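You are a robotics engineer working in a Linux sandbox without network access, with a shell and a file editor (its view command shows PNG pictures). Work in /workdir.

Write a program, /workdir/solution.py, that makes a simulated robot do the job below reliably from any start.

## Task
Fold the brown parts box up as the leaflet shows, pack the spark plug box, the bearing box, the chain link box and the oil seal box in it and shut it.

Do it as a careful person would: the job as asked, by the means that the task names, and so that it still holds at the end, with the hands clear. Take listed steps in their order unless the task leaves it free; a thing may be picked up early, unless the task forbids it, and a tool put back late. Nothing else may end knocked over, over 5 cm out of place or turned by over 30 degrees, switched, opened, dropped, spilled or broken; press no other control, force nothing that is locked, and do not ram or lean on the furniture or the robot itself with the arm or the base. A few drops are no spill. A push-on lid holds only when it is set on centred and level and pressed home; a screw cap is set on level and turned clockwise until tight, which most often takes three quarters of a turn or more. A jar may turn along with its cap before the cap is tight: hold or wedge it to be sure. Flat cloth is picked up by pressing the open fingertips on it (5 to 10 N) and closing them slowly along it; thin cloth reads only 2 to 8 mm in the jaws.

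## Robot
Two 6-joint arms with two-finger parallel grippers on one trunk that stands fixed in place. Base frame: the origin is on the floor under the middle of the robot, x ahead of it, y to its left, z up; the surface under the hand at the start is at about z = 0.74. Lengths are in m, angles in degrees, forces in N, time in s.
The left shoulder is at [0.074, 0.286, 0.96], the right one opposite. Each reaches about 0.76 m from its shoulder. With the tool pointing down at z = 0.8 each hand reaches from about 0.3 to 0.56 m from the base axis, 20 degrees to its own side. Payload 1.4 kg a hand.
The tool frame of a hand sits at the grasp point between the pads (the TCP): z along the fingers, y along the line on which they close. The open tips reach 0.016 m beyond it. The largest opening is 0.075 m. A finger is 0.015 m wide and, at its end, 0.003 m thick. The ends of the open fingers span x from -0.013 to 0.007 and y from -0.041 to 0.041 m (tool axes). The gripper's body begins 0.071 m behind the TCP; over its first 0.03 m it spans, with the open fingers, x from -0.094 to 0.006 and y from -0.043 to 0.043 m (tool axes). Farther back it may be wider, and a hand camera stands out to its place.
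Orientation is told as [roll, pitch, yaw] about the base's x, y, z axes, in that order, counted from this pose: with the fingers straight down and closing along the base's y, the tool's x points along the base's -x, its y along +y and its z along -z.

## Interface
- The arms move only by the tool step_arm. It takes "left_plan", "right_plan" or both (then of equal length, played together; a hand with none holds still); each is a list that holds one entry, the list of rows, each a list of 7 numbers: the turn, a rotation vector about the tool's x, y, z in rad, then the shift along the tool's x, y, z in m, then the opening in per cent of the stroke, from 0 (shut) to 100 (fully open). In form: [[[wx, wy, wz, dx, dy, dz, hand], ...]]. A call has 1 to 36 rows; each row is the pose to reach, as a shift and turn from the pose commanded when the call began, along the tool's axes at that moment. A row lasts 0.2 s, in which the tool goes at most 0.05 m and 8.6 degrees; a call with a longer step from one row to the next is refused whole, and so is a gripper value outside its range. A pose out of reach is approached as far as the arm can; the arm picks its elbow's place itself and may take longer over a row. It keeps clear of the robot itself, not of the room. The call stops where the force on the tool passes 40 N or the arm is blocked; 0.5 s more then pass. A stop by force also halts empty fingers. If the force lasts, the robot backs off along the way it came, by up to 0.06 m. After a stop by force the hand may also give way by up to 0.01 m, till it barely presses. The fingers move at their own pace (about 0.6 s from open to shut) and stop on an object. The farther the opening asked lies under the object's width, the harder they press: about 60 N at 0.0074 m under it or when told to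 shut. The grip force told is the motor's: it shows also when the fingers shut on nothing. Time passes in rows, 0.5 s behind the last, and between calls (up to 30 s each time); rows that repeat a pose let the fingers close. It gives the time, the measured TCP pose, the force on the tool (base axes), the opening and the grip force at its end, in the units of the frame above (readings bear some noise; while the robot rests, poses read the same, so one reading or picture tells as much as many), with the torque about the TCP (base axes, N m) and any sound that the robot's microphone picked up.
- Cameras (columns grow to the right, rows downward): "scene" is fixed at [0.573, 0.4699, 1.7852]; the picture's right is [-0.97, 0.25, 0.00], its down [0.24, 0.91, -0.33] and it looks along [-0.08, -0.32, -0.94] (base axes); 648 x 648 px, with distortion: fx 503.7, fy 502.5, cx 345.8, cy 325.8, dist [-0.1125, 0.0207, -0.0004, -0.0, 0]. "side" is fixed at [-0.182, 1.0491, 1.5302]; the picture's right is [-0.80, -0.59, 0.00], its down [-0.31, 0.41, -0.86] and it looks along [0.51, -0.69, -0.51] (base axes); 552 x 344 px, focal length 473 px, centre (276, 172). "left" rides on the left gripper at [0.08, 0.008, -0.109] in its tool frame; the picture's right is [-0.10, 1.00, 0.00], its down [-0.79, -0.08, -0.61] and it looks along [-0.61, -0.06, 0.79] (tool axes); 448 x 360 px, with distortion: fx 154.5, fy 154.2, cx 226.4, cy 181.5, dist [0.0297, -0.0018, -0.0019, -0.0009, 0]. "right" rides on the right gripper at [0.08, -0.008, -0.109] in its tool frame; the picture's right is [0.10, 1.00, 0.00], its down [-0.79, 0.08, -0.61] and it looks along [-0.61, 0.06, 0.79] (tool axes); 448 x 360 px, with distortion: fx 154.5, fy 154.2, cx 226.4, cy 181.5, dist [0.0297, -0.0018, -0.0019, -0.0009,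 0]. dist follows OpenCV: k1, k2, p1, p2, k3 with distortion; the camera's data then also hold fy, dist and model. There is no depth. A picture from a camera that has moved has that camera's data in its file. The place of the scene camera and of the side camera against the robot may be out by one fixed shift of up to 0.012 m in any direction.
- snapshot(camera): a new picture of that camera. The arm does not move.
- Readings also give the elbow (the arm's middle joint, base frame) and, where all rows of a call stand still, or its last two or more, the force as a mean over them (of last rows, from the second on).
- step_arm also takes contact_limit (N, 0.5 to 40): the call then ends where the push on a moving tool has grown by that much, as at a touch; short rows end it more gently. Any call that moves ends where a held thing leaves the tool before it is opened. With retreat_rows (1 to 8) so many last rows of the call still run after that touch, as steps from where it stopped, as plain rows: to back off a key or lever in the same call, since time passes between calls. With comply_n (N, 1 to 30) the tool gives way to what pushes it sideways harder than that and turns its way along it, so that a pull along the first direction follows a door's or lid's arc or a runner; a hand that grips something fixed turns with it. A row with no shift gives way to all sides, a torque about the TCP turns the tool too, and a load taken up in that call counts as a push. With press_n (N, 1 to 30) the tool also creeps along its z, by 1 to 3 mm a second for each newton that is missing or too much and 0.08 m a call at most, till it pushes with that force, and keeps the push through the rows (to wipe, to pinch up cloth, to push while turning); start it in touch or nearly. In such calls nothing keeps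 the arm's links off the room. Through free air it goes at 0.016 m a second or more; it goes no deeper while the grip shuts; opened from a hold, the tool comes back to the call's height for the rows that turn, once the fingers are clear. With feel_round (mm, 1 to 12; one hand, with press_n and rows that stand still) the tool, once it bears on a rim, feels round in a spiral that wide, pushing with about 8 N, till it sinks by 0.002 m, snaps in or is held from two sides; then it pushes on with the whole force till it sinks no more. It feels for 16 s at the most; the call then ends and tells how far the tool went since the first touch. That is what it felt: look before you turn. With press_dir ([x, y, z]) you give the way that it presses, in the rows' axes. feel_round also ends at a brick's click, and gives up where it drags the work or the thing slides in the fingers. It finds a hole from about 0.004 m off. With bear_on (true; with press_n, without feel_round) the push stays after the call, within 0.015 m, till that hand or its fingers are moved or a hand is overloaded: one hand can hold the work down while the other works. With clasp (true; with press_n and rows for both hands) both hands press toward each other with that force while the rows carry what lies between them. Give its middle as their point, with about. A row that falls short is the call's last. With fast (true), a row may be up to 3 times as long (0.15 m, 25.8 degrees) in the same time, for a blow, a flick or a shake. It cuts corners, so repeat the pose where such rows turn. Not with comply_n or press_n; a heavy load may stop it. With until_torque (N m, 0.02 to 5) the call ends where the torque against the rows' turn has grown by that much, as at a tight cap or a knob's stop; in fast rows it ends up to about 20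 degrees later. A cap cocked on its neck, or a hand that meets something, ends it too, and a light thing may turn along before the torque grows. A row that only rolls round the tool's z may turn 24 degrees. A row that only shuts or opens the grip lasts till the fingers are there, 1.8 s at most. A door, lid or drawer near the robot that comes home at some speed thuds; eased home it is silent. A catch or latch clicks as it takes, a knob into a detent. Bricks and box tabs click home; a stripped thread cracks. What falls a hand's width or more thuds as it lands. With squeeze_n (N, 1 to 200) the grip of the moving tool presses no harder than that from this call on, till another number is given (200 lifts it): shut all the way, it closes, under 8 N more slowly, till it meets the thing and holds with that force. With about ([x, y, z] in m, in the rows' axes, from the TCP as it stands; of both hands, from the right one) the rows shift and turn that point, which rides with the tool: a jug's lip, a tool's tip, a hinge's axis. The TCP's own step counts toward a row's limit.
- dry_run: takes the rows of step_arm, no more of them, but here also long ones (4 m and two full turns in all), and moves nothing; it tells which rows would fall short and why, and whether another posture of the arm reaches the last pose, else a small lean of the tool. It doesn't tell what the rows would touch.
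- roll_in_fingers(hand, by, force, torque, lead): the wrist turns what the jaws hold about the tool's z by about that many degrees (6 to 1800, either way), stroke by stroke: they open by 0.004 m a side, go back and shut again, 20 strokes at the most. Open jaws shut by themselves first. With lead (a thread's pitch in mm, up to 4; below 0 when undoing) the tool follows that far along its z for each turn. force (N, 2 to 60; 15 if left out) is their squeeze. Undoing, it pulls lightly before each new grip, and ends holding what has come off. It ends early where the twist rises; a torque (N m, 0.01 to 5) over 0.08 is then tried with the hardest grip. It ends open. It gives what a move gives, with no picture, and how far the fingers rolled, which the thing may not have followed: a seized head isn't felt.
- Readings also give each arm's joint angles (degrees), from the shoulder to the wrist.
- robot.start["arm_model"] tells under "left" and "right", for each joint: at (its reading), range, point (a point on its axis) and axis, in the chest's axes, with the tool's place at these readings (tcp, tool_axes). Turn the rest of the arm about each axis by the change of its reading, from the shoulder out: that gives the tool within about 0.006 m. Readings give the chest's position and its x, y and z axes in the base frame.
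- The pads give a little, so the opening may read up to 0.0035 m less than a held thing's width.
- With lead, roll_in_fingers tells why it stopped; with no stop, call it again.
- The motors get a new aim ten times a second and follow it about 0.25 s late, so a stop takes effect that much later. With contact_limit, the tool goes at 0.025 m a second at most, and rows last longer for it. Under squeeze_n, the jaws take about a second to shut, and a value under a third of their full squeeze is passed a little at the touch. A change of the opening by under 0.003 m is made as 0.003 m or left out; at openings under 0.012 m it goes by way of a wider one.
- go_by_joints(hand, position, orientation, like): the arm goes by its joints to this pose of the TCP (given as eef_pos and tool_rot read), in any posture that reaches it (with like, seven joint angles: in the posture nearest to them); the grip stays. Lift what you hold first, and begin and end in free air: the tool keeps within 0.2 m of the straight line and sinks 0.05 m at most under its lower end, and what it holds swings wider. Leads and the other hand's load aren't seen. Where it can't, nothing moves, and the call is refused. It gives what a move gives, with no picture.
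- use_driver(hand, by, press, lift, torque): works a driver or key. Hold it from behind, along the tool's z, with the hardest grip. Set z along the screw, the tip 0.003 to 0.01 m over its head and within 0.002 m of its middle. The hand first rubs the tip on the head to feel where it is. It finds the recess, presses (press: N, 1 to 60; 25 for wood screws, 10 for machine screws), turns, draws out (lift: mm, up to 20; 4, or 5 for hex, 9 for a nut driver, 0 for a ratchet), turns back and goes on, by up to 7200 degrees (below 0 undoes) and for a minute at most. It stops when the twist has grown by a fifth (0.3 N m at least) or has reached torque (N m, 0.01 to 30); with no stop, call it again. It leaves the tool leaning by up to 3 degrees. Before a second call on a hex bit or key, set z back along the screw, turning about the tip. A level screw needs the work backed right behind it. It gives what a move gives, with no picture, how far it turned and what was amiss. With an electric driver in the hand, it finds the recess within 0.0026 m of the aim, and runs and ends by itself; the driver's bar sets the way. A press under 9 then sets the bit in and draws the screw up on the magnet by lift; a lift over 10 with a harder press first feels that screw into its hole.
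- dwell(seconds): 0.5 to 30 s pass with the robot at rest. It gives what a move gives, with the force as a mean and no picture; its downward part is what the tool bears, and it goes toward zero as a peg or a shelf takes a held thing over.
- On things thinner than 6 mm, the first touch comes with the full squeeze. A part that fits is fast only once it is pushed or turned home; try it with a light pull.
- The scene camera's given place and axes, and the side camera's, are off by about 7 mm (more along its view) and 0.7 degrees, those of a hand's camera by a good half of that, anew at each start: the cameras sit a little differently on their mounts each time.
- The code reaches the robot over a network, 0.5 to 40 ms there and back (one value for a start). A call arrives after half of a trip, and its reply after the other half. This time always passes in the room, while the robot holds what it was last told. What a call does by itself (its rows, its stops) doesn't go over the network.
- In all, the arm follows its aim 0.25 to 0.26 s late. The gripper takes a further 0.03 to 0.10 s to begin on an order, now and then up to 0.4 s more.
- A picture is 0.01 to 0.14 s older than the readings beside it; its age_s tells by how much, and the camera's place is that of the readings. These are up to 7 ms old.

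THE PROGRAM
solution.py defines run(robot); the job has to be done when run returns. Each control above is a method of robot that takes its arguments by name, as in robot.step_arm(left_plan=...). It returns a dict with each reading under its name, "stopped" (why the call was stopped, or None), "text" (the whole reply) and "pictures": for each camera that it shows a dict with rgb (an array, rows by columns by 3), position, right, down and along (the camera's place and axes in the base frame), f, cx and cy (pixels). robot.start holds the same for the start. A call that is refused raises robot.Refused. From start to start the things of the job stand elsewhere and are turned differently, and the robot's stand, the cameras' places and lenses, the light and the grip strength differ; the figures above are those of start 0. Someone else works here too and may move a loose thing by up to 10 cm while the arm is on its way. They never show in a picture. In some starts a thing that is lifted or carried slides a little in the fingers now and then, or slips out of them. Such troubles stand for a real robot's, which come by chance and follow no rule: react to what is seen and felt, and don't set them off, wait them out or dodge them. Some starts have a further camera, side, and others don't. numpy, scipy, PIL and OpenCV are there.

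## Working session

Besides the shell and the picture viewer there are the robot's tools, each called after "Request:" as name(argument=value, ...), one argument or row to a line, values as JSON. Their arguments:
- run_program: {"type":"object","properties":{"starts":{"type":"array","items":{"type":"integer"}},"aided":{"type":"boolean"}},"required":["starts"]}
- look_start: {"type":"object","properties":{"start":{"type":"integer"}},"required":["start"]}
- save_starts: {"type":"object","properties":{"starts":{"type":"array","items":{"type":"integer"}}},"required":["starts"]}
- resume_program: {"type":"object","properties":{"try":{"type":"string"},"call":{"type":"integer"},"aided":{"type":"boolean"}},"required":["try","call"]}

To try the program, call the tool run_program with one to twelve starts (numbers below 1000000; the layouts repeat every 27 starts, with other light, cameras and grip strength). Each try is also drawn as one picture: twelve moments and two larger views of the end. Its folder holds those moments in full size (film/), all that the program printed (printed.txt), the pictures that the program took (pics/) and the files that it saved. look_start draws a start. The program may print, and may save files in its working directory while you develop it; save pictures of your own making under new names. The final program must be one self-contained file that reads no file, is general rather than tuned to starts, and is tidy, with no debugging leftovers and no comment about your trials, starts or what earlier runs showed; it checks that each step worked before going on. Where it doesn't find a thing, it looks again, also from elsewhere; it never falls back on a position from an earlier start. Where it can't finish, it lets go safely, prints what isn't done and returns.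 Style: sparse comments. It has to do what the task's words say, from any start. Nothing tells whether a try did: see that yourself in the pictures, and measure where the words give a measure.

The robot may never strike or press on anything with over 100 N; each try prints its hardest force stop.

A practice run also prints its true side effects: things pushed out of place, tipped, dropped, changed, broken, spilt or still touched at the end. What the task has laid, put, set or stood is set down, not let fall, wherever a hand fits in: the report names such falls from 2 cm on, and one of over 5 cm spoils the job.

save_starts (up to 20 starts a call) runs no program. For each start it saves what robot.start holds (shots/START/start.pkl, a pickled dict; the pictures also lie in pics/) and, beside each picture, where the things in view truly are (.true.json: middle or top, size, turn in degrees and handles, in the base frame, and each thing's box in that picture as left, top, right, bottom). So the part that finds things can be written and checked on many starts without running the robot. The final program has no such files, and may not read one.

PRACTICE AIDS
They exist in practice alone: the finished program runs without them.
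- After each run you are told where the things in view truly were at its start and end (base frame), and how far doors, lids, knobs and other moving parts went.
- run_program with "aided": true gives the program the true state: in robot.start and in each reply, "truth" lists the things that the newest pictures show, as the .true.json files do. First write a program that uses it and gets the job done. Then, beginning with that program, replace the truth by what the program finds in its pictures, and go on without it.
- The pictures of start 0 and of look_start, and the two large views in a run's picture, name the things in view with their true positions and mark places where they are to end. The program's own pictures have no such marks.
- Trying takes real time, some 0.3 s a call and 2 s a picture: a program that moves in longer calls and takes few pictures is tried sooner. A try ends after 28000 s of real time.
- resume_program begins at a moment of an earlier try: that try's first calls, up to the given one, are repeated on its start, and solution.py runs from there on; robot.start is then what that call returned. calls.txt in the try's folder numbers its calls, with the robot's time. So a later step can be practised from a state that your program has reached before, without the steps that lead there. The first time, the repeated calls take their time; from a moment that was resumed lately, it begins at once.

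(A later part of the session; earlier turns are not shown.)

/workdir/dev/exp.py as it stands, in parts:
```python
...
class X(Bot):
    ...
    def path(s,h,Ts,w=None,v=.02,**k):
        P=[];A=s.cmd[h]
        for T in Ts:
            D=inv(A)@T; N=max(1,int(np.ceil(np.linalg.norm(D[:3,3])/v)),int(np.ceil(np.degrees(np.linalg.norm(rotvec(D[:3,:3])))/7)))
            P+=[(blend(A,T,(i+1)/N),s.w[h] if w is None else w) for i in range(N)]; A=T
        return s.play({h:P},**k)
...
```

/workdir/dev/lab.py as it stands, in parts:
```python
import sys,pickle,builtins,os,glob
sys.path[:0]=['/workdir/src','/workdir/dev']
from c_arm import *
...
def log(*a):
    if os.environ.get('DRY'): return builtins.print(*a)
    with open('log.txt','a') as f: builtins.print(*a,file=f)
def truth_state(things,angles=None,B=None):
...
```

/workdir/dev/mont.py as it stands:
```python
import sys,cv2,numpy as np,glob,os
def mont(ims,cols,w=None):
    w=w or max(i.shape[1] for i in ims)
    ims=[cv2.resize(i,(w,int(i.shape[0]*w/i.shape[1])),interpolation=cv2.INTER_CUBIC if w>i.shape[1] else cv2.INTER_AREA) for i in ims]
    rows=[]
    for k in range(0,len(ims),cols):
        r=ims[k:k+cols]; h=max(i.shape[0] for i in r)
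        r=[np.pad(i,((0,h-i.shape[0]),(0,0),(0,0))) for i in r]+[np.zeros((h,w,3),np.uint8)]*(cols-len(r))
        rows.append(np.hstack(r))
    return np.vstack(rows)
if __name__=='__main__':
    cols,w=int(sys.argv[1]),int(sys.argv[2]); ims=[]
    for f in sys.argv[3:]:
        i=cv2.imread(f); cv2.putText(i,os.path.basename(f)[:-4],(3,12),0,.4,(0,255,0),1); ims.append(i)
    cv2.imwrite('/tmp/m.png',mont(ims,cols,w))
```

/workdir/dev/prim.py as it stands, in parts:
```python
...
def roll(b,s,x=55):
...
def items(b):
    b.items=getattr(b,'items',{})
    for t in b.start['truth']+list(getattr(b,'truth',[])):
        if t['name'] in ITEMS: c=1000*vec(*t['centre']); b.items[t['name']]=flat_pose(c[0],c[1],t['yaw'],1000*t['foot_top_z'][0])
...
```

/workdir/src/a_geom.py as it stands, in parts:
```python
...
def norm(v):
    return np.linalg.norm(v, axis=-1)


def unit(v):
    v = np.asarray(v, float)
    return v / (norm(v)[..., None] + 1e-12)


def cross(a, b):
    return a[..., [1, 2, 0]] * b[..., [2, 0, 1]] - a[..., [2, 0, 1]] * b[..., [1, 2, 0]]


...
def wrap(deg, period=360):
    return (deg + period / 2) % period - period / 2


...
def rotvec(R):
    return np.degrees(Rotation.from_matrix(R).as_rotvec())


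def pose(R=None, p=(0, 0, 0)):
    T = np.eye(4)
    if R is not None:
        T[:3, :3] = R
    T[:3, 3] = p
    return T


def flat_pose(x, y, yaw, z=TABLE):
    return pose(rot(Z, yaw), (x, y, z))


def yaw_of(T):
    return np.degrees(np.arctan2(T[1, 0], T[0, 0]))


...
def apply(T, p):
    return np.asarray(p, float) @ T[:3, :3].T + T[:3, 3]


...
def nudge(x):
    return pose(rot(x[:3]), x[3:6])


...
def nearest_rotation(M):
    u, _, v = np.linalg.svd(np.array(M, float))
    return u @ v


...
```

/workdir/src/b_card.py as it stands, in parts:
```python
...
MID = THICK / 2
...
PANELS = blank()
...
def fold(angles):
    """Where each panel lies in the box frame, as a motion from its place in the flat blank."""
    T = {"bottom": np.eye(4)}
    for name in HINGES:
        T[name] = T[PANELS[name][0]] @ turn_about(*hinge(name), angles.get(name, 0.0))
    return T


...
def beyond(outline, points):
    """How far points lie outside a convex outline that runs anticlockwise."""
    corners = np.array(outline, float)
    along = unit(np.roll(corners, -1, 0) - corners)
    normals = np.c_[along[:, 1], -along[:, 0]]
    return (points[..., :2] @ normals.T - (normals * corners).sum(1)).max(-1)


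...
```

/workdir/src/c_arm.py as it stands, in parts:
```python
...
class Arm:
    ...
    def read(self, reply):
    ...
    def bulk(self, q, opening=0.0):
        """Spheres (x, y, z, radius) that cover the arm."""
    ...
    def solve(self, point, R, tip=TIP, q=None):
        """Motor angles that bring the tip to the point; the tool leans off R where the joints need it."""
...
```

View /tmp/m.png

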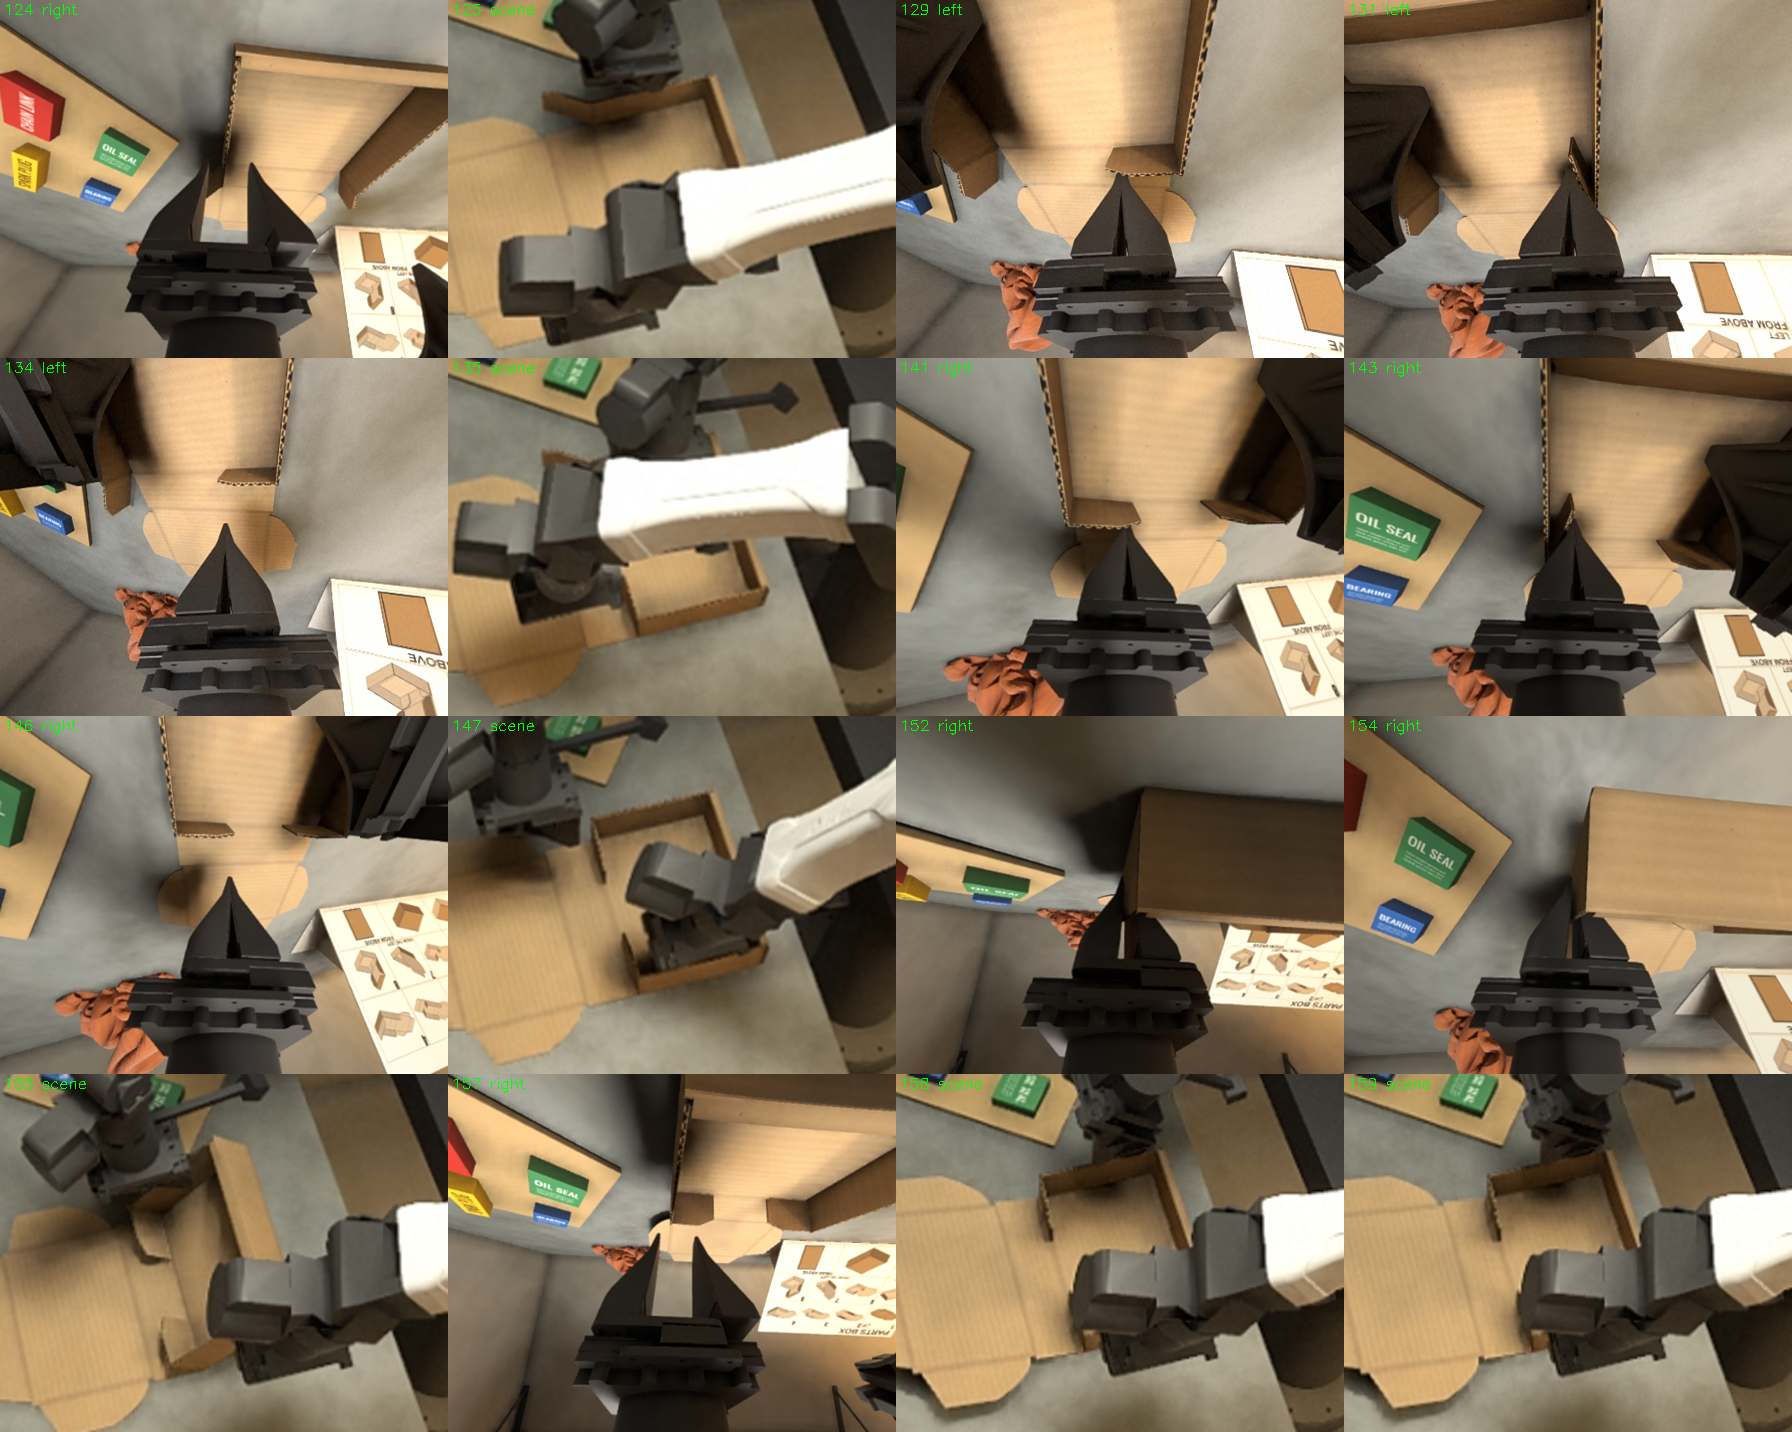

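```bash
cd /workdir/dev; python - <<'E'
import pickle,json,numpy as np
np.set_printoptions(precision=0,suppress=True,linewidth=200)
for s in range(27):
    d=pickle.load(open(f'../shots/{s}/start.pkl','rb')); P=d['pictures']; c=P['scene']
    T={t['name']:t for t in json.load(open(f'../shots/{s}/pics/000_scene.true.json'))['things']}
    b=T['brown parts box']; o=T.get('order board')
    print(s,c['position']*1000,c['rgb'].shape[:2],round(c['f']),P['left']['rgb'].shape[:2],round(P['left']['f']),'side' in P,np.array(d['left_eef_pos'])*1000,np.array(d['right_eef_pos'])*1000,np.array(d['chest position'])*1000,np.array(b['centre'][:2])*1000,b['yaw'],o and (np.array(o['centre'][:2])*1000,o['yaw'],o['size']==[.18,.24,.009]))
E
```

```text
0 [ 573.  470. 1785.] (648, 648) 504 (360, 448) 154 True [272.  34. 953.] [ 306. -251.  994.] [ -0.   0. 960.] [434.  36.] -108.0 (array([ 449., -276.]), 53.0, True)
1 [ 631.  307. 1807.] (648, 648) 511 (360, 448) 154 True [273.  31. 953.] [ 355. -389.  953.] [ -0.   0. 960.] [382.  21.] -78.0 (array([ 475., -264.]), -31.0, True)
2 [ 472.  417. 1887.] (648, 648) 483 (360, 448) 154 True [319.  97. 980.] [ 337. -206.  954.] [  0.  -0. 960.] [522. 152.] 30.0 (array([ 493., -185.]), -25.0, True)
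3 [ 750.  337. 2199.] (648, 648) 735 (360, 448) 154 True [326.  80. 952.] [ 366. -212.  953.] [ -0.   0. 960.] [398. 111.] -75.0 (array([ 351., -202.]), 172.0, True)
4 [ 412.  528. 1868.] (648, 648) 512 (360, 448) 154 True [272.  40. 953.] [ 344. -194.  952.] [ -0.   0. 960.] [429.  95.] -72.0 (array([ 459., -219.]), -132.0, True)
5 [ 492.  409. 1904.] (648, 648) 497 (360, 448) 154 True [ 302.  142. 1015.] [ 317. -104.  954.] [ -0.   0. 960.] [436. 222.] -100.0 (array([459., -93.]), -131.0, True)
6 [  70.  258. 1910.] (648, 648) 518 (360, 448) 154 True [268.  52. 998.] [ 361. -264.  954.] [  0.  -0. 960.] [481. 172.] -90.0 (array([ 316., -184.]), -13.0, True)
7 [  72.  602. 2181.] (648, 648) 654 (360, 448) 154 True [363. 160. 952.] [321. -96. 953.] [  0.  -0. 960.] [458. 233.] -99.0 (array([ 445., -133.]), 76.0, True)
8 [ 620.  242. 1918.] (648, 648) 493 (360, 448) 154 True [321.  90. 954.] [ 334. -211.  954.] [  0.   0. 960.] [420. 176.] 23.0 (array([ 424., -242.]), -141.0, True)
9 [ 551.  466. 1902.] (648, 648) 484 (360, 448) 154 True [272.  36. 954.] [ 227. -496. 1012.] [ -0.  -0. 960.] [494. 107.] 2.0 None
10 [ 430.  625. 1852.] (648, 648) 536 (360, 448) 154 True [269.  54. 953.] [ 295. -155. 1026.] [  0.  -0. 960.] [438. 142.] -123.0 (array([ 449., -196.]), 129.0, True)
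11 [ 689.  571. 2183.] (648, 648) 601 (360, 448) 154 True [272.  35. 954.] [ 314. -239.  982.] [ -0.   0. 960.] [404. 118.] -10.0 (array([ 415., -292.]), -11.0, True)
12 [ -23.  246. 2195.] (648, 648) 666 (360, 448) 154 True [273.  28. 954.] [ 324. -224.  974.] [ -0.  -0. 960.] [408. 230.] -157.0 (array([ 393., -246.]), 156.0, True)
13 [ 259.  200. 1928.] (648, 648) 440 (360, 448) 154 True [268.  58. 954.] [ 222. -504.  954.] [ -0.   0. 960.] [463. 100.] 17.0 None
14 [ 186.  192. 1897.] (648, 648) 452 (360, 448) 154 True [272.  34. 954.] [ 226. -497.  998.] [ -0.  -0. 960.] [437. 197.] -14.0 (array([ 423., -296.]), -36.0, True)
15 [ 545.  460. 2198.] (648, 648) 613 (360, 448) 154 True [324.  90. 952.] [ 348. -253.  993.] [  0.  -0. 960.] [366. 126.] -62.0 (array([ 448., -203.]), 140.0, True)
16 [  68.  278. 2202.] (648, 648) 627 (360, 448) 154 True [325.  77. 954.] [ 292. -163.  990.] [  0.  -0. 960.] [454. 242.] -172.0 None
17 [ 798.  628. 2172.] (648, 648) 616 (360, 448) 154 True [327.  76. 954.] [ 295. -156.  976.] [  0.   0. 960.] [405. 166.] -83.0 (array([ 479., -196.]), -62.0, True)
18 [ 678.  330. 1909.] (648, 648) 489 (360, 448) 154 True [272.  33. 954.] [ 226. -499.  954.] [ -0.  -0. 960.] [520. 133.] 4.0 (array([ 539., -289.]), -18.0, True)
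19 [ 477.   80. 1950.] (648, 648) 474 (360, 448) 154 True [270.  38. 953.] [ 196. -519.  952.] [  0.   0. 960.] [424.  46.] -104.0 None
20 [ 634.  442. 1890.] (648, 648) 496 (360, 448) 154 True [309. 127. 954.] [ 260. -460. 1003.] [  0.   0. 960.] [475. 203.] -5.0 None
21 [ 683.  344. 1885.] (648, 648) 578 (360, 448) 154 True [306. 134. 998.] [ 264.  -67. 1004.] [ -0.   0. 960.] [449. 241.] 2.0 (array([ 393., -139.]), -17.0, True)
22 [ 386.  193. 1908.] (648, 648) 498 (360, 448) 154 True [ 258.   89. 1017.] [ 284. -174. 1017.] [  0.   0. 960.] [407. 189.] -120.0 (array([ 467., -146.]), 32.0, True)
23 [ 515.  446. 1918.] (648, 648) 521 (360, 448) 154 True [271.  34. 977.] [ 220. -503.  952.] [  0.   0. 960.] [458.  84.] -102.0 (array([ 495., -251.]), 45.0, True)
24 [ 157.  434. 1871.] (648, 648) 451 (360, 448) 154 True [297. 156. 979.] [ 258.  -93. 1008.] [ -0.  -0. 960.] [420. 266.] -108.0 (array([ 452., -135.]), 148.0, True)
25 [ 625.  467. 1884.] (648, 648) 564 (360, 448) 154 True [315. 109. 977.] [ 361. -160.  953.] [  0.   0. 960.] [439. 120.] -65.0 (array([ 389., -174.]), -72.0, True)
26 [ 546.  376. 2195.] (648, 648) 615 (360, 448) 154 True [352. 181. 952.] [261. -80. 983.] [  0.  -0. 960.] [444. 197.] -102.0 None
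```

```bash
cd /workdir; cat > src/d_eye.py <<'E'
from c_arm import *  # build: drop

WARMTH, SHADE = 0, 1
CONTRAST = vec(0.03, 0.12)


def finger_points(opening, sides=(-1, 1)):
    z = np.arange(16, -72, -2.0)
    thick, rear = np.interp(-z, [-16, 0, 20, 38, 55, 71], [1.4, 3.9, 8.7, 16, 26, 26]), np.maximum(z - 19, -70)
    return np.vstack([np.c_[x + 0 * z, s * (opening / 2 + y) + 0 * z, z]
                      for s in sides for x in (8, rear, (8 + rear) / 2) for y in (0, thick)])


def corners(low, high):
    return np.array(list(itertools.product(*zip(low, high))), float)


def along_outline(outline, step):
    """Points along an anticlockwise outline, and the outward direction at each."""
    points, outward = [], []
    for a, b in zip(np.array(outline, float), np.roll(outline, -1, 0)):
        n, (dx, dy) = int(norm(b - a) / step), unit(b - a)
        points += [(*(a + (k + 0.5) / n * (b - a)), 0) for k in range(n)]
        outward += [(dy, -dx, 0)] * n
    return np.array(points), np.array(outward)


def camera_pose(data):
    return pose(nearest_rotation([data["right"], data["down"], data["along"]]).T, 1000 * vec(*data["position"]))


class Picture:
    """A picture with the believed pose of its camera, which may be out by slack (degrees, mm) about pivot."""

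    def __init__(self, data, T, slack, pivot=None):
        self.T, self.slack, self.pivot = T, slack, T[:3, 3] if pivot is None else pivot
        self.focal, self.centre = vec(data["f"], data.get("fy", data["f"])), vec(data["cx"], data["cy"])
        self.dist = data.get("dist", np.zeros(5))
        self.rgb = cv2.GaussianBlur(data["rgb"].astype("f4"), (0, 0), 0.7)
        total = self.rgb.sum(-1) + 30
        self.tones = np.dstack([(self.rgb[..., 0] - self.rgb[..., 2]) / total, np.log(total)])
        self.robot = np.full(total.shape, 1e6, "f4")
        self.robot[:3] = self.robot[-3:] = self.robot[:, :3] = self.robot[:, -3:] = 0

    def project(self, points, T=None):
        c = apply(inv(self.T if T is None else T), points)
        x, y = np.moveaxis(c[..., :2] / np.maximum(c[..., 2:], 1), -1, 0)
        k1, k2, p1, p2, k3 = self.dist
        r = np.minimum(x * x + y * y, 4)
        s = 1 + r * (k1 + r * (k2 + r * k3))
        return self.centre + self.focal * np.stack([x * s + 2 * p1 * x * y + p2 * (r + 2 * x * x),
                                                    y * s + p1 * (r + 2 * y * y) + 2 * p2 * x * y], -1)

    def on_plane(self, pixels, z):
        lens = np.array([[self.focal[0], 0, self.centre[0]], [0, self.focal[1], self.centre[1]], [0, 0, 1]])
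        flat = cv2.undistortPoints(np.asarray(pixels, float).reshape(-1, 1, 2), lens, vec(*self.dist))[:, 0]
        rays = np.c_[flat, np.ones(len(flat))] @ self.T[:3, :3].T
        return self.T[:3, 3] + rays * (z - self.T[2, 3]) / np.minimum(rays[:, 2:], -1e-3)

    def nudged(self, x):
        return pose(None, self.pivot) @ nudge(x) @ pose(None, -self.pivot) @ self.T

    def at(self, image, pixels):
        u, v = np.moveaxis(np.clip(pixels + 0.5, 0, np.array(image.shape[1::-1]) - 1).astype(int), -1, 0)
        return image[v, u]

    def hide_spheres(self, spheres):
        c = apply(inv(self.T), spheres[:, :3])
        for i in np.argsort(-norm(c)):
            if c[i, 2] > max(spheres[i, 3], 0.25 * norm(c[i])):
                size = self.focal[0] * (spheres[i, 3] + 7) * norm(c[i]) / c[i, 2] ** 2
                cv2.circle(self.robot, self.project(spheres[i, :3]).astype(int).tolist(), int(size) + 2, norm(c[i]) - 40, -1)

    def hide_hull(self, points):
        hull = cv2.convexHull(self.project(points).clip(-2000, 2000).astype("i4"))
        cv2.fillConvexPoly(self.robot, hull, 0)
        cv2.polylines(self.robot, [hull], True, 0, 7)

    def normals(self, points, outward, along):
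        pixels = self.project(points)
        normal = unit(self.project(points + along) - pixels)[:, ::-1] * (1, -1)
        return pixels, normal * np.sign(((self.project(points + outward) - pixels) * normal).sum(1))[:, None]

    def steps(self, pixels, normal, reach):
        """How each tone falls across an edge, for every half pixel that the edge may lie off its place."""
        offsets = np.arange(-reach - 1, reach + 1.1, 0.5)
        grid = (pixels[:, None] + offsets[:, None] * normal[:, None]).astype("f4")
        side = 1.5 * (normal[:, None, ::-1] * (1, -1)).astype("f4")
        tones = sum(cv2.remap(self.tones, grid + k * side, None, cv2.INTER_LINEAR, borderMode=cv2.BORDER_REPLICATE)
                    for k in (-1, 0, 1)) / 3
        return offsets[2:-2], (tones[:, :-4] - tones[:, 4:]) / CONTRAST * (self.at(self.robot, grid[:, 2:-2]) > 0)[..., None]

    def search(self, points, outward, tone, middle, span, turn, steps=((12, 6), (4, 2), (1.5, 0.7))):
        """Where on the table an outline with a higher tone inside fits best: x, y, yaw and the fit from 0 to 1."""
        x, y, yaw = middle
        for step, twist in steps:
            blur = max(1, 0.55 * step * self.focal[0] / norm(self.T[:3, 3] - (x, y, TABLE)))
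            fall = -2 * np.dstack(np.gradient(cv2.GaussianBlur(self.tones[..., tone], (0, 0), 1))[::-1])
            fall *= ((self.robot > 1e5) / (norm(fall) + CONTRAST[tone]))[..., None]
            fall = cv2.GaussianBlur(fall, (0, 0), blur)
            ticks = [np.arange(-(s // step), s // step + 1) * step for s in np.broadcast_to(span, 2)]
            grid = np.array([(x + dx, y + dy, TABLE) for dx in ticks[0] for dy in ticks[1]])
            found = []
            for a in yaw + np.arange(-(turn // twist), turn // twist + 1) * twist:
                p, out = points @ rot(Z, a).T, outward @ rot(Z, a).T
                normal = self.normals(p + (x, y, TABLE), out[:, :, 0], out[:, :, 1])[1] if out.ndim > 2 else \
                    self.normals(p + (x, y, TABLE), out, cross(out, Z))[1]
                score = (self.at(fall, self.project(grid[:, None] + p)) * normal).sum(-1).mean(-1)
                found.append((score.max(), *grid[score.argmax(), :2], a))
            (fit, x, y, yaw), span, turn = max(found), 1.2 * step, 1.2 * twist
        return x, y, yaw, fit


RIMS = [along_outline(PANELS[name][3], 7) for name in PANELS]
RIM_PANEL = np.concatenate([[i] * len(points) for i, (points, _) in enumerate(RIMS)])
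RIM, RIM_OUT = np.vstack([points for points, _ in RIMS]) + MID * Z, np.vstack([out for _, out in RIMS])
BORDERS = np.array([np.resize(np.c_[out[:, :2], -(points * out).sum(1)][np.unique(out, True, axis=0)[1]], (6, 3))
                    for points, out in (along_outline(PANELS[name][3], 3) for name in PANELS)])


def frames_of(B, angles):
    return B @ np.array(list(fold(angles).values()))


def carry(frames, panel, points):
    return np.einsum("nij,nj->ni", frames[panel, :3, :3], points) + frames[panel, :3, 3]


def first_hit(frames, eye, targets):
    """The panel that each ray from the eye meets first, and how far off."""
    origin = np.einsum("kj,kji->ki", eye - frames[:, :3, 3], frames[:, :3, :3])
    rays = unit(targets - eye) @ frames[:, :3, :3]
    far = (MID - origin[:, 2:]) / (rays[..., 2] + 1e-9)
    hits = origin[:, None, :2] + far[..., None] * rays[..., :2]
    inside = (hits @ BORDERS[..., :2].transpose(0, 2, 1) + BORDERS[:, None, :, 2] < 0).all(-1)
    far = np.where(inside & (far > 0), far, np.inf)
    return far.argmin(0), far.min(0)


class Edges:
    """The edges of the card that a picture should show, each with the step in tone expected across it."""

    def __init__(self, picture, frames):
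        self.picture, eye = picture, picture.T[:3, 3]
        points = carry(frames, RIM_PANEL, RIM)
        keep = picture.at(picture.robot, picture.project(points)) > norm(points - eye)
        panel, points = RIM_PANEL[keep], points[keep]
        R, view, depth = frames[panel, :3, :3], unit(points - eye), norm(points - eye)
        out = np.einsum("nij,nj->ni", R, RIM_OUT[keep])
        along = cross(out, R[..., 2])
        aside = cross(along, view)
        slant = norm(aside)
        aside = unit(aside) * np.sign((aside * out).sum(1))[:, None]
        behind, far = first_hit(frames, eye, points + 5 * aside)
        faces = frames[:, :3, 2] * np.sign(((eye - frames[:, :3, 3]) * frames[:, :3, 2]).sum(1))[:, None]
        own, other, self.free = faces[panel], faces[behind], np.isinf(far)
        crease = ~self.free & (np.abs(far - depth) < 9)
        level = ~self.free & ((own * other).sum(1) > 0.93) & (np.abs(((points - eye - unit(points + 5 * aside - eye) * far.clip(0, 1e4)[:, None]) * own).sum(1)) < 5)
        points += MID * (self.free[:, None] * own * np.sign((own * aside).sum(1))[:, None] + crease[:, None] * (own + other))
        keep = (first_hit(frames, eye, points)[1] > depth - 5) & (far > depth - 9) & ~level & (slant > 0.3)
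        brighter = own[:, 2] - other[:, 2]
        self.sign = (np.sign(brighter) * (np.abs(brighter) > 0.4))[keep]
        self.panel, self.free, self.out, self.along = panel[keep], self.free[keep], aside[keep], along[keep]
        self.points = points[keep]
        self.local = np.einsum("nj,nji->ni", self.points - frames[self.panel, :3, 3], R[keep])

    def find(self, reach):
        """Looks for each edge across its place; gives how clearly it shows, from 0 to 1."""
        if not len(self.points):
            self.target = self.normal = np.zeros((0, 2))
            self.clear = np.zeros(0)
            return self.clear
        pixels, self.normal = self.picture.normals(self.points, self.out, self.along)
        offsets, steps = self.picture.steps(pixels, self.normal, reach)
        sign = self.sign[:, None]
        step = np.where(self.free[:, None], steps[..., WARMTH], np.where(sign, sign * steps[..., SHADE], 0.7 * np.abs(steps[..., SHADE])))
        step = step.clip(0)
        peak = np.pad((step[:, 1:-1] >= step[:, :-2]) & (step[:, 1:-1] > step[:, 2:]), ((0, 0), (1, 1)))
        clear = peak * step / (1 + step) * np.exp(-0.3 * (offsets / reach) ** 2)
        k, i = clear.argmax(1).clip(1, len(offsets) - 2), np.arange(len(step))
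        bend = np.maximum(2 * step[i, k] - step[i, k - 1] - step[i, k + 1], 1e-6)
        off = offsets[k] + (0.25 * (step[i, k + 1] - step[i, k - 1]) / bend).clip(-0.5, 0.5)
        self.target, self.clear = pixels + off[:, None] * self.normal, clear[i, k]
        return self.clear

    def misses(self, frames, T):
        pixels = self.picture.project(carry(frames, self.panel, self.local), T)
        return ((pixels - self.target) * self.normal).sum(1)


def agreement(pictures, B, angles, reach=2):
    frames = frames_of(B, angles)
    return np.concatenate([Edges(picture, frames).find(reach) for picture in pictures])


def align(pictures, B, angles, slack, loose=None, reaches=(6, 3, 2)):
    """Fits the box's place, the loose hinges and the cameras' poses to the edges in the pictures."""
    loose = loose or {}
    scales = np.r_[slack[1], slack[1], slack[0], list(loose.values()), np.repeat([p.slack for p in pictures], 3)]
    poses = [p.T for p in pictures]

    def state(u):
        x = u * scales
        for picture, T, change in zip(pictures, poses, x[3 + len(loose):].reshape(-1, 6)):
            picture.T = T
            picture.T = picture.nudged(change)
        return (flat_pose(B[0, 3] + x[0], B[1, 3] + x[1], yaw_of(B) + x[2]),
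                {**angles, **{name: angles[name] + d for name, d in zip(loose, x[3:])}})

    def misses(u):
        frames = frames_of(*state(u))
        return np.concatenate([e.misses(frames, e.picture.T) for e in edges])

    u = np.zeros(len(scales))
    for reach in reaches:
        frames = frames_of(*state(u))
        edges = [Edges(picture, frames) for picture in pictures]
        trust = (np.concatenate([e.find(reach) for e in edges]) - 0.25).clip(0)
        miss = misses(u)
        J = np.array([misses(u + 0.01 * d) - miss for d in np.eye(len(u))]).T / 0.01
        step = np.zeros(len(u))
        for width in np.geomspace(reach, max(0.7, reach / 4), 6):
            weight = 0.5 * trust / (1 + ((miss + J @ step) / width) ** 2) ** 2
            step = -np.linalg.solve(J.T * weight @ J + np.eye(len(u)), J.T * weight @ miss + u)
        u += step
    return state(u)
E
cat > dev/vis.py <<'E'
import sys,pickle,json,time
sys.path[:0]=['/workdir/src','/workdir/dev']
from d_eye import *
from lab import truth_state,short
from mont import mont
np.set_printoptions(precision=1,suppress=True,linewidth=200)
def draw(p,B,angles,z=2,crop=None):
    i=cv2.resize(p.rgb.clip(0,255).astype('u1')[...,::-1],None,fx=z,fy=z,interpolation=cv2.INTER_CUBIC)
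    m=cv2.resize((p.robot<1e5).astype('u1'),None,fx=z,fy=z,interpolation=0); cv2.drawContours(i,cv2.findContours(m,cv2.RETR_LIST,1)[0],-1,(255,0,255),1)
    e=Edges(p,frames_of(B,angles)); c=e.find(2)
    for u,k,f in zip(p.project(e.points),c,e.free): cv2.circle(i,((u+.5)*z-.5).round().astype(int).tolist(),1,((0,255,0) if f else (255,255,0)) if k>.4 else (0,0,255),-1)
    if crop: i=cv2.getRectSubPix(i,(int(crop*z),int(crop*z*.8)),tuple(map(float,p.project(apply(B,(0,50,20)))*z)))
    return i
E
cat > /tmp/t1.py <<'E'
import sys; sys.path.insert(0,'/workdir/dev')
from vis import *
ims=[]
pts=[(p,o) for p,o in zip(RIM,RIM_OUT) if min(beyond(PANELS[k][3],p+6*o) for k in PANELS)>0]
P=np.array([p for p,o in pts])[::3]; Oo=np.array([o for p,o in pts])[::3]; print(len(RIM),len(P))
for s in range(40):
    d=pickle.load(open(f'/workdir/shots/{s}/start.pkl','rb')); c=d['pictures']['scene']; T=json.load(open(f'/workdir/shots/{s}/pics/000_scene.true.json'))['things']
    A,B,_=truth_state(T); t=time.time()
    p=Picture(c,camera_pose(c),(.001,.001))
    for k in(-1,1): a=Arm(d,k); p.hide_spheres(a.bulk(a.q,75))
    x,y,yaw,f=p.search(P,Oo,WARMTH,(450,150,0),(170,250),180); t1=time.time()
    B1,_=align([p],flat_pose(x,y,yaw),{},(5,20)); g=agreement([p],B1,{})
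    bx=p.search(*[v+k for v,k in zip(along_outline([(-90,-120),(90,-120),(90,120),(-90,120)],15),(9*Z,0))],WARMTH,(450,-230,0),(190,220),90)
    o=[t for t in T if t['name']=='order board']
    print(s,vec(x,y,yaw)-(B[0,3],B[1,3],yaw_of(B)),round(f,2),vec(B1[0,3]-x,B1[1,3]-y,yaw_of(B1)-yaw),len(g),g.mean().round(2),'board',o and vec(bx[0]-1000*o[0]['centre'][0],bx[1]-1000*o[0]['centre'][1],wrap(bx[2]-o[0]['yaw'],180)),round(bx[3],2),round(t1-t,1),round(time.time()-t1,1))
    if s in(0,3,12,16): ims.append(draw(p,B1,{},2,330))
cv2.imwrite('/tmp/m.png',mont(ims,2))
E
python /tmp/t1.py
```

```text
783 72
0 [-5.5 -3.5  0.3] 0.52 [0.4 0.1 0.2] 214 0.62 board [-0.5 -2.   1. ] 0.64 0.6 0.2
1 [22.7  1.   0.5] 0.48 [-0.3  1.7  0.1] 198 0.59 board [27.  2.  1.] 0.63 0.6 0.2
2 [ 21.6 -11.4  -0.2] 0.56 [1.1 3.7 0.7] 219 0.5 board [ 25.  -14.   -0.4] 0.56 0.6 0.2
3 [-1.5 -7.5  0.1] 0.42 [0.8 0.1 0.1] 184 0.59 board [ 1.5 -8.   0. ] 0.39 0.6 0.2
4 [-4.5  6.8 -0.2] 0.54 [-0.1 -1.  -0. ] 207 0.64 board [-5.  9.  0.] 0.51 0.6 0.3
5 [ 4.5  0.  -0.4] 0.54 [ 0.6  1.7 -0.4] 205 0.62 board [ 1.5 -2.5  0.4] 0.52 0.6 0.3
6 [ 2.4  1.8 -0.5] 0.43 [0.8 0.4 0.3] 163 0.62 board [-2.  -8.5  1. ] 0.43 0.5 0.2
7 [  0.  -20.7  -0.1] 0.46 [-1.6  0.6 -0.4] 169 0.65 board [-11.  -53.   -2.7] 0.25 0.5 0.2
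8 [-7.1 -6.2  0.2] 0.45 [-0.1 -1.  -0.2] 194 0.6 board [-6.  -9.5  0.3] 0.48 0.5 0.2
9 [-2.4  9.8  0.4] 0.51 [ 1.9  3.6 -0.2] 219 0.36 board [] 0.61 0.6 0.3
10 [ 0.1  5.5 -0.9] 0.56 [-1.8  0.4  0.1] 219 0.61 board [-3.  10.  -0.3] 0.49 0.6 0.3
11 [-0.3  1.7  0.1] 0.55 [-1.1 -0.9 -0.4] 216 0.64 board [-5.   0.5 -0.3] 0.59 0.6 0.3
12 [ 11.7 -14.5   0.1] 0.36 [-1.2 -0.9  0. ] 133 0.66 board [  6.5 -14.5   0. ] 0.38 0.6 0.3
13 [  3.8 -15.7   0.4] 0.41 [-0.1 -0.6  0.1] 180 0.58 board [] 0.64 0.6 0.3
14 [ 5.   1.  -0.3] 0.45 [-0.2 -1.   0.3] 174 0.65 board [ 1.5 -2.  -0.7] 0.59 0.6 0.3
15 [-3.8  2.9  0.9] 0.4 [-2.4 -0.8 -0.6] 177 0.58 board [-4.5  1.   0. ] 0.62 0.6 0.2
16 [ 5.1 -6.6  0.1] 0.33 [ 1.1  1.7 -0.2] 140 0.51 board [] 0.46 0.6 0.3
17 [ 19.3 -20.   -1.3] 0.46 [ 1.4 -0.3  0.6] 212 0.57 board [ 16.5 -24.5  -0.7] 0.62 0.6 0.2
18 [-6.3  4.7  0.3] 0.57 [-0.6 -0.1 -0. ] 219 0.64 board [-5.   4.5  0. ] 0.64 0.5 0.2
19 [  3.1 -21.3  -0. ] 0.47 [0.1 0.7 0.2] 183 0.61 board [] 0.63 0.5 0.3
20 [-2.5 -7.5  0.1] 0.56 [ 0.3  0.1 -0.1] 217 0.63 board [] 0.62 0.6 0.2
21 [-6.6 19.1 -0.1] 0.57 [-0.8 -0.5 -0.3] 219 0.62 board [-5.5 18.5 -0.3] 0.65 0.6 0.2
22 [ 9.5 13.3  0.5] 0.52 [ 0.2 -0.4 -0.3] 200 0.64 board [12.5 10.5  0. ] 0.59 0.5 0.3
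23 [14.1 -1.4  0.3] 0.57 [-0.4  1.8 -0.3] 219 0.63 board [16.5 -0.5  0.3] 0.64 0.6 0.3
24 [23.5 16.3  0.2] 0.47 [-2.5  2.9 -0.1] 205 0.44 board [26. 13.  0.] 0.29 0.6 0.2
25 [-2.5 -0.8 -0.3] 0.52 [ 0.   0.8 -0.1] 197 0.66 board [-1.5  4.   0. ] 0.4 0.6 0.2
26 [-0.7 -7.4  0.3] 0.47 [ 0.5  0.2 -0.2] 178 0.64 board [] 0.64 0.5 0.2
27 [-9.   8.5 -0.4] 0.54 [-1.   0.6  0.2] 211 0.62 board [-9.5  7.5 -0.3] 0.63 0.5 0.2
28 [-14.3 -19.    0.5] 0.49 [ 0.2  1.6 -0.1] 188 0.63 board [-10.5 -19.5   1. ] 0.62 0.6 0.2
29 [12.1 -3.4 -0.2] 0.58 [0.5 0.9 0. ] 219 0.6 board [10.5 -3.5 -1. ] 0.62 0.6 0.3
30 [ 0.  -9.   0.1] 0.51 [-1.1  0.3 -0.3] 192 0.65 board [  0.  -10.5   0. ] 0.29 0.6 0.2
31 [  5.  -14.7  -0.2] 0.49 [ 1.2  3.7 -0.2] 202 0.5 board [  3.  -20.5  -0.7] 0.58 0.6 0.3
32 [ 0.5 -5.5 -0.4] 0.38 [-0.4  0.3 -0.3] 137 0.65 board [] 0.46 0.6 0.3
33 [30.9 -4.7 -0.5] 0.42 [4.3 2.9 0.3] 191 0.39 board [ 19.5 -15.5  -0.4] 0.34 0.6 0.3
34 [-14.3   7.1   0.6] 0.53 [-0.1  0.2  0.2] 196 0.66 board [-5.5 10.   1.3] 0.58 0.7 0.3
35 [ 7.8 -8.7  0.9] 0.51 [-1.  -1.2  0. ] 219 0.58 board [] 0.64 0.6 0.3
36 [-11.9   5.8   1. ] 0.59 [ 0.7 -0.9 -0. ] 219 0.67 board [] 0.66 0.6 0.2
37 [ -1.4 -18.5  -0.2] 0.55 [-0.9 -0.6  0.3] 219 0.64 board [ -0.5 -21.    0.3] 0.64 0.6 0.2
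38 [18.2 -1.3  0.1] 0.54 [ 0.7 -0.3  0.1] 214 0.62 board [17.5 -2.   0.3] 0.51 0.6 0.3
39 [20.7 -4.  -0.6] 0.4 [-0.1 -0.6  0.2] 157 0.62 board [13.  -4.  -0.7] 0.42 0.6 0.3
```

View /tmp/m.png

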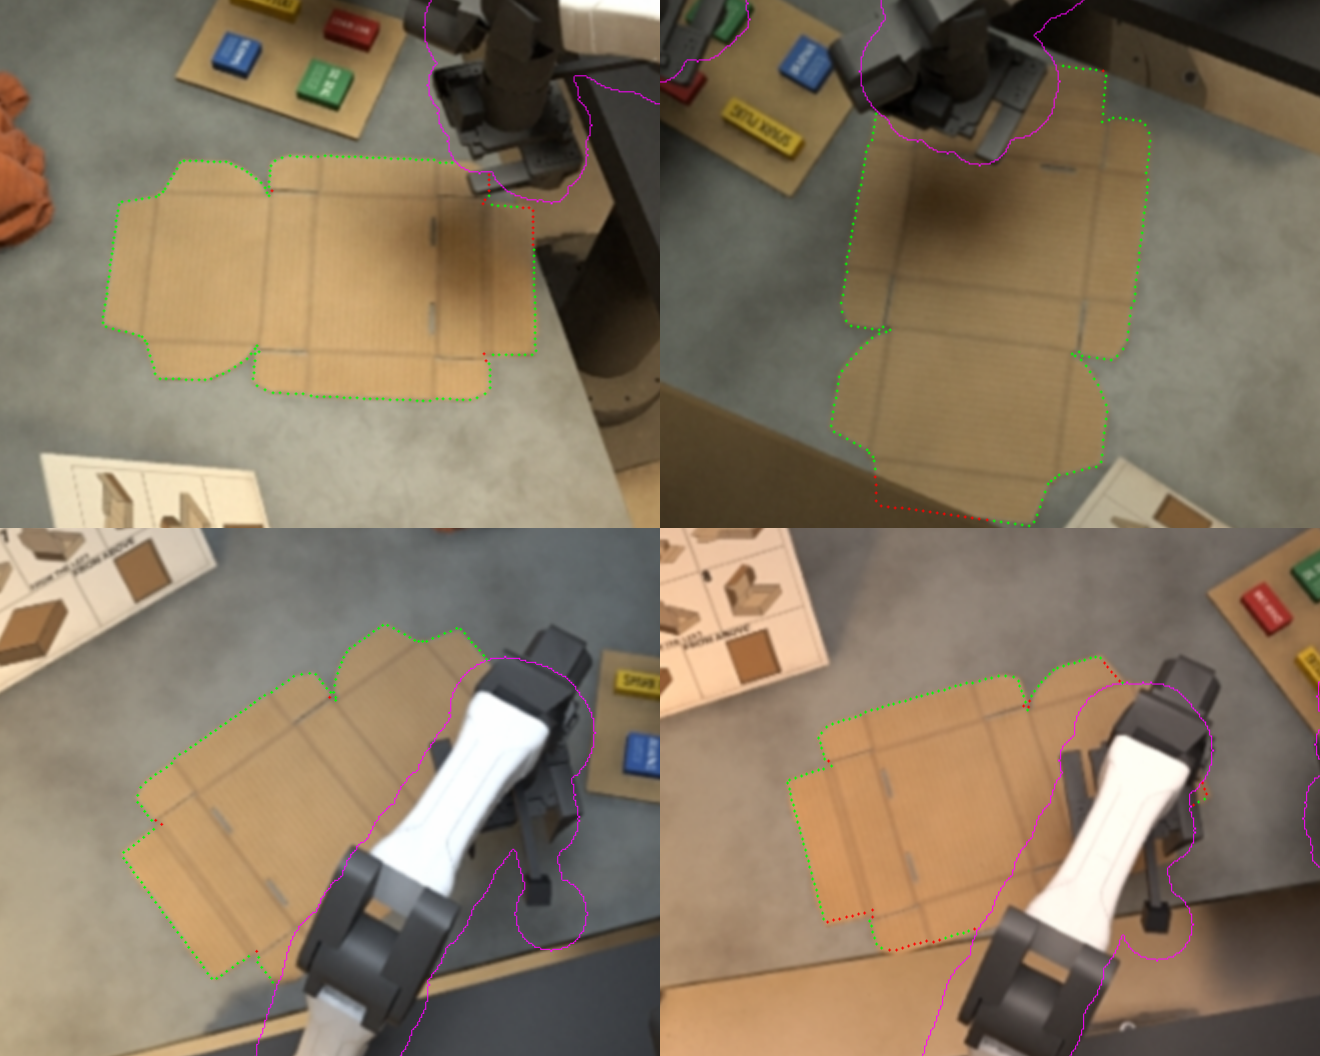

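```bash
cd /workdir; python - <<'E'
import re
s=open('src/d_eye.py').read()
s=s.replace('''                normal = self.normals(p + (x, y, TABLE), out[:, :, 0], out[:, :, 1])[1] if out.ndim > 2 else \\
                    self.normals(p + (x, y, TABLE), out, cross(out, Z))[1]
''','''                normal = self.normals(p + (x, y, TABLE), out, cross(out, Z))[1]
''')
open('src/d_eye.py','w').write(s)
E
cat > /tmp/t2.py <<'E'
import sys; sys.path.insert(0,'/workdir/dev')
from vis import *
O=pickle.load(open('/workdir/dev/cal0.pkl','rb')); offs=pickle.load(open('/workdir/dev/offs.pkl','rb'))
def load(run,start=0):
    d=pickle.load(open(f'/workdir/runs/{run}_start{start}/pics.pkl','rb')); st=d['start']; arms={k:Arm(st,k) for k in(-1,1)}
    for a in arms.values():
        a.offset,a.shift=offs[start,a.name][:6],offs[start,a.name][6:]; a.mount=O[start,a.name]['M'].copy(); a.mount[:3,3]*=1000
    c=st['pictures']['scene']; A,B,_=truth_state(st['truth']); p=Picture(c,camera_pose(c),(.7,10))
    align([p],B,{},(.001,.001),reaches=(12,8,4,2)); S=p.T
    for e in d['pics']:
        if e['cam']=='side': continue
        for k,a in arms.items(): a.q=e['q'][k]; a.width=e['width'][k]
        if e['cam']=='scene': p=Picture(e['pic'],S,(.02,.4)); own=None
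        else:
            own=arms[1 if e['cam']=='right' else -1]; p=Picture(e['pic'],own.now@own.mount,(.7,2.5),own.tip())
        for a in arms.values():
            if a is not own: p.hide_spheres(a.bulk(a.q,a.width))
        if own:
            for k in(-1,1): p.hide_hull(apply(own.now,finger_points(own.width,(k,))))
            p.hide_hull(apply(own.now,corners((-94,-60,-105),(6,60,-68))))
        yield e,p,own
if __name__=='__main__':
    ims=[]
    for run,ns in (('044',(124,125,134,135,146,147,157,158)),('060',range(338,380,8))):
        for e,p,own in load(run):
            if e['n'] not in ns: continue
            T0=p.T; g0=agreement([p],e['B'],e['angles']); t=time.time(); align([p],e['B'],e['angles'],(.001,.001)); g=agreement([p],e['B'],e['angles'])
            print(e['n'],e['cam'],len(g),g0.mean().round(2),g.mean().round(2),(apply(p.T@inv(T0),p.pivot)-p.pivot),rotvec((p.T@inv(T0))[:3,:3]),round(time.time()-t,2))
            i=draw(p,e['B'],e['angles'],2,None if own else 280); ims.append(i)
    cv2.imwrite('/tmp/m.png',mont(ims,3,640))
E
python /tmp/t2.py
```

```text
124 right 350 0.49 0.48 [-0.8 -0.1  0.1] [ 0.1 -0.2 -0.2] 0.02
125 scene 220 0.62 0.62 [-0.  0. -0.] [ 0.  0. -0.] 0.03
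134 left 73 0.55 0.57 [ 0.9 -1.7  1.1] [-0.1 -0.3  0.6] 0.02
135 scene 210 0.7 0.7 [0. 0. 0.] [ 0. -0. -0.] 0.02
146 right 122 0.48 0.58 [0.7 0.9 0.6] [ 0.  -0.3 -0. ] 0.02
147 scene 296 0.68 0.68 [-0.  -0.1  0.1] [-0.  0. -0.] 0.03
157 right 286 0.43 0.45 [-0.1  0.7 -0.2] [-0.  -0.2 -0.3] 0.02
158 scene 263 0.59 0.59 [-0.2  0.  -0. ] [ 0.  0. -0.] 0.03
338 scene 302 0.63 0.63 [-0.1  0.2 -0. ] [ 0.  0. -0.] 0.03
354 right 137 0.39 0.5 [ 2.4 -1.   2.5] [ 0.4 -0.3 -0.2] 0.02
362 right 232 0.2 0.48 [0.5 1.  2.4] [ 0.6 -0.3 -0.3] 0.03
370 right 214 0.4 0.47 [ 0.9 -1.5  0.9] [ 0.3 -0.1 -0.4] 0.02
378 right 321 0.43 0.5 [ 1.2 -0.7  0.1] [-0.  -0.  -0.3] 0.03
```

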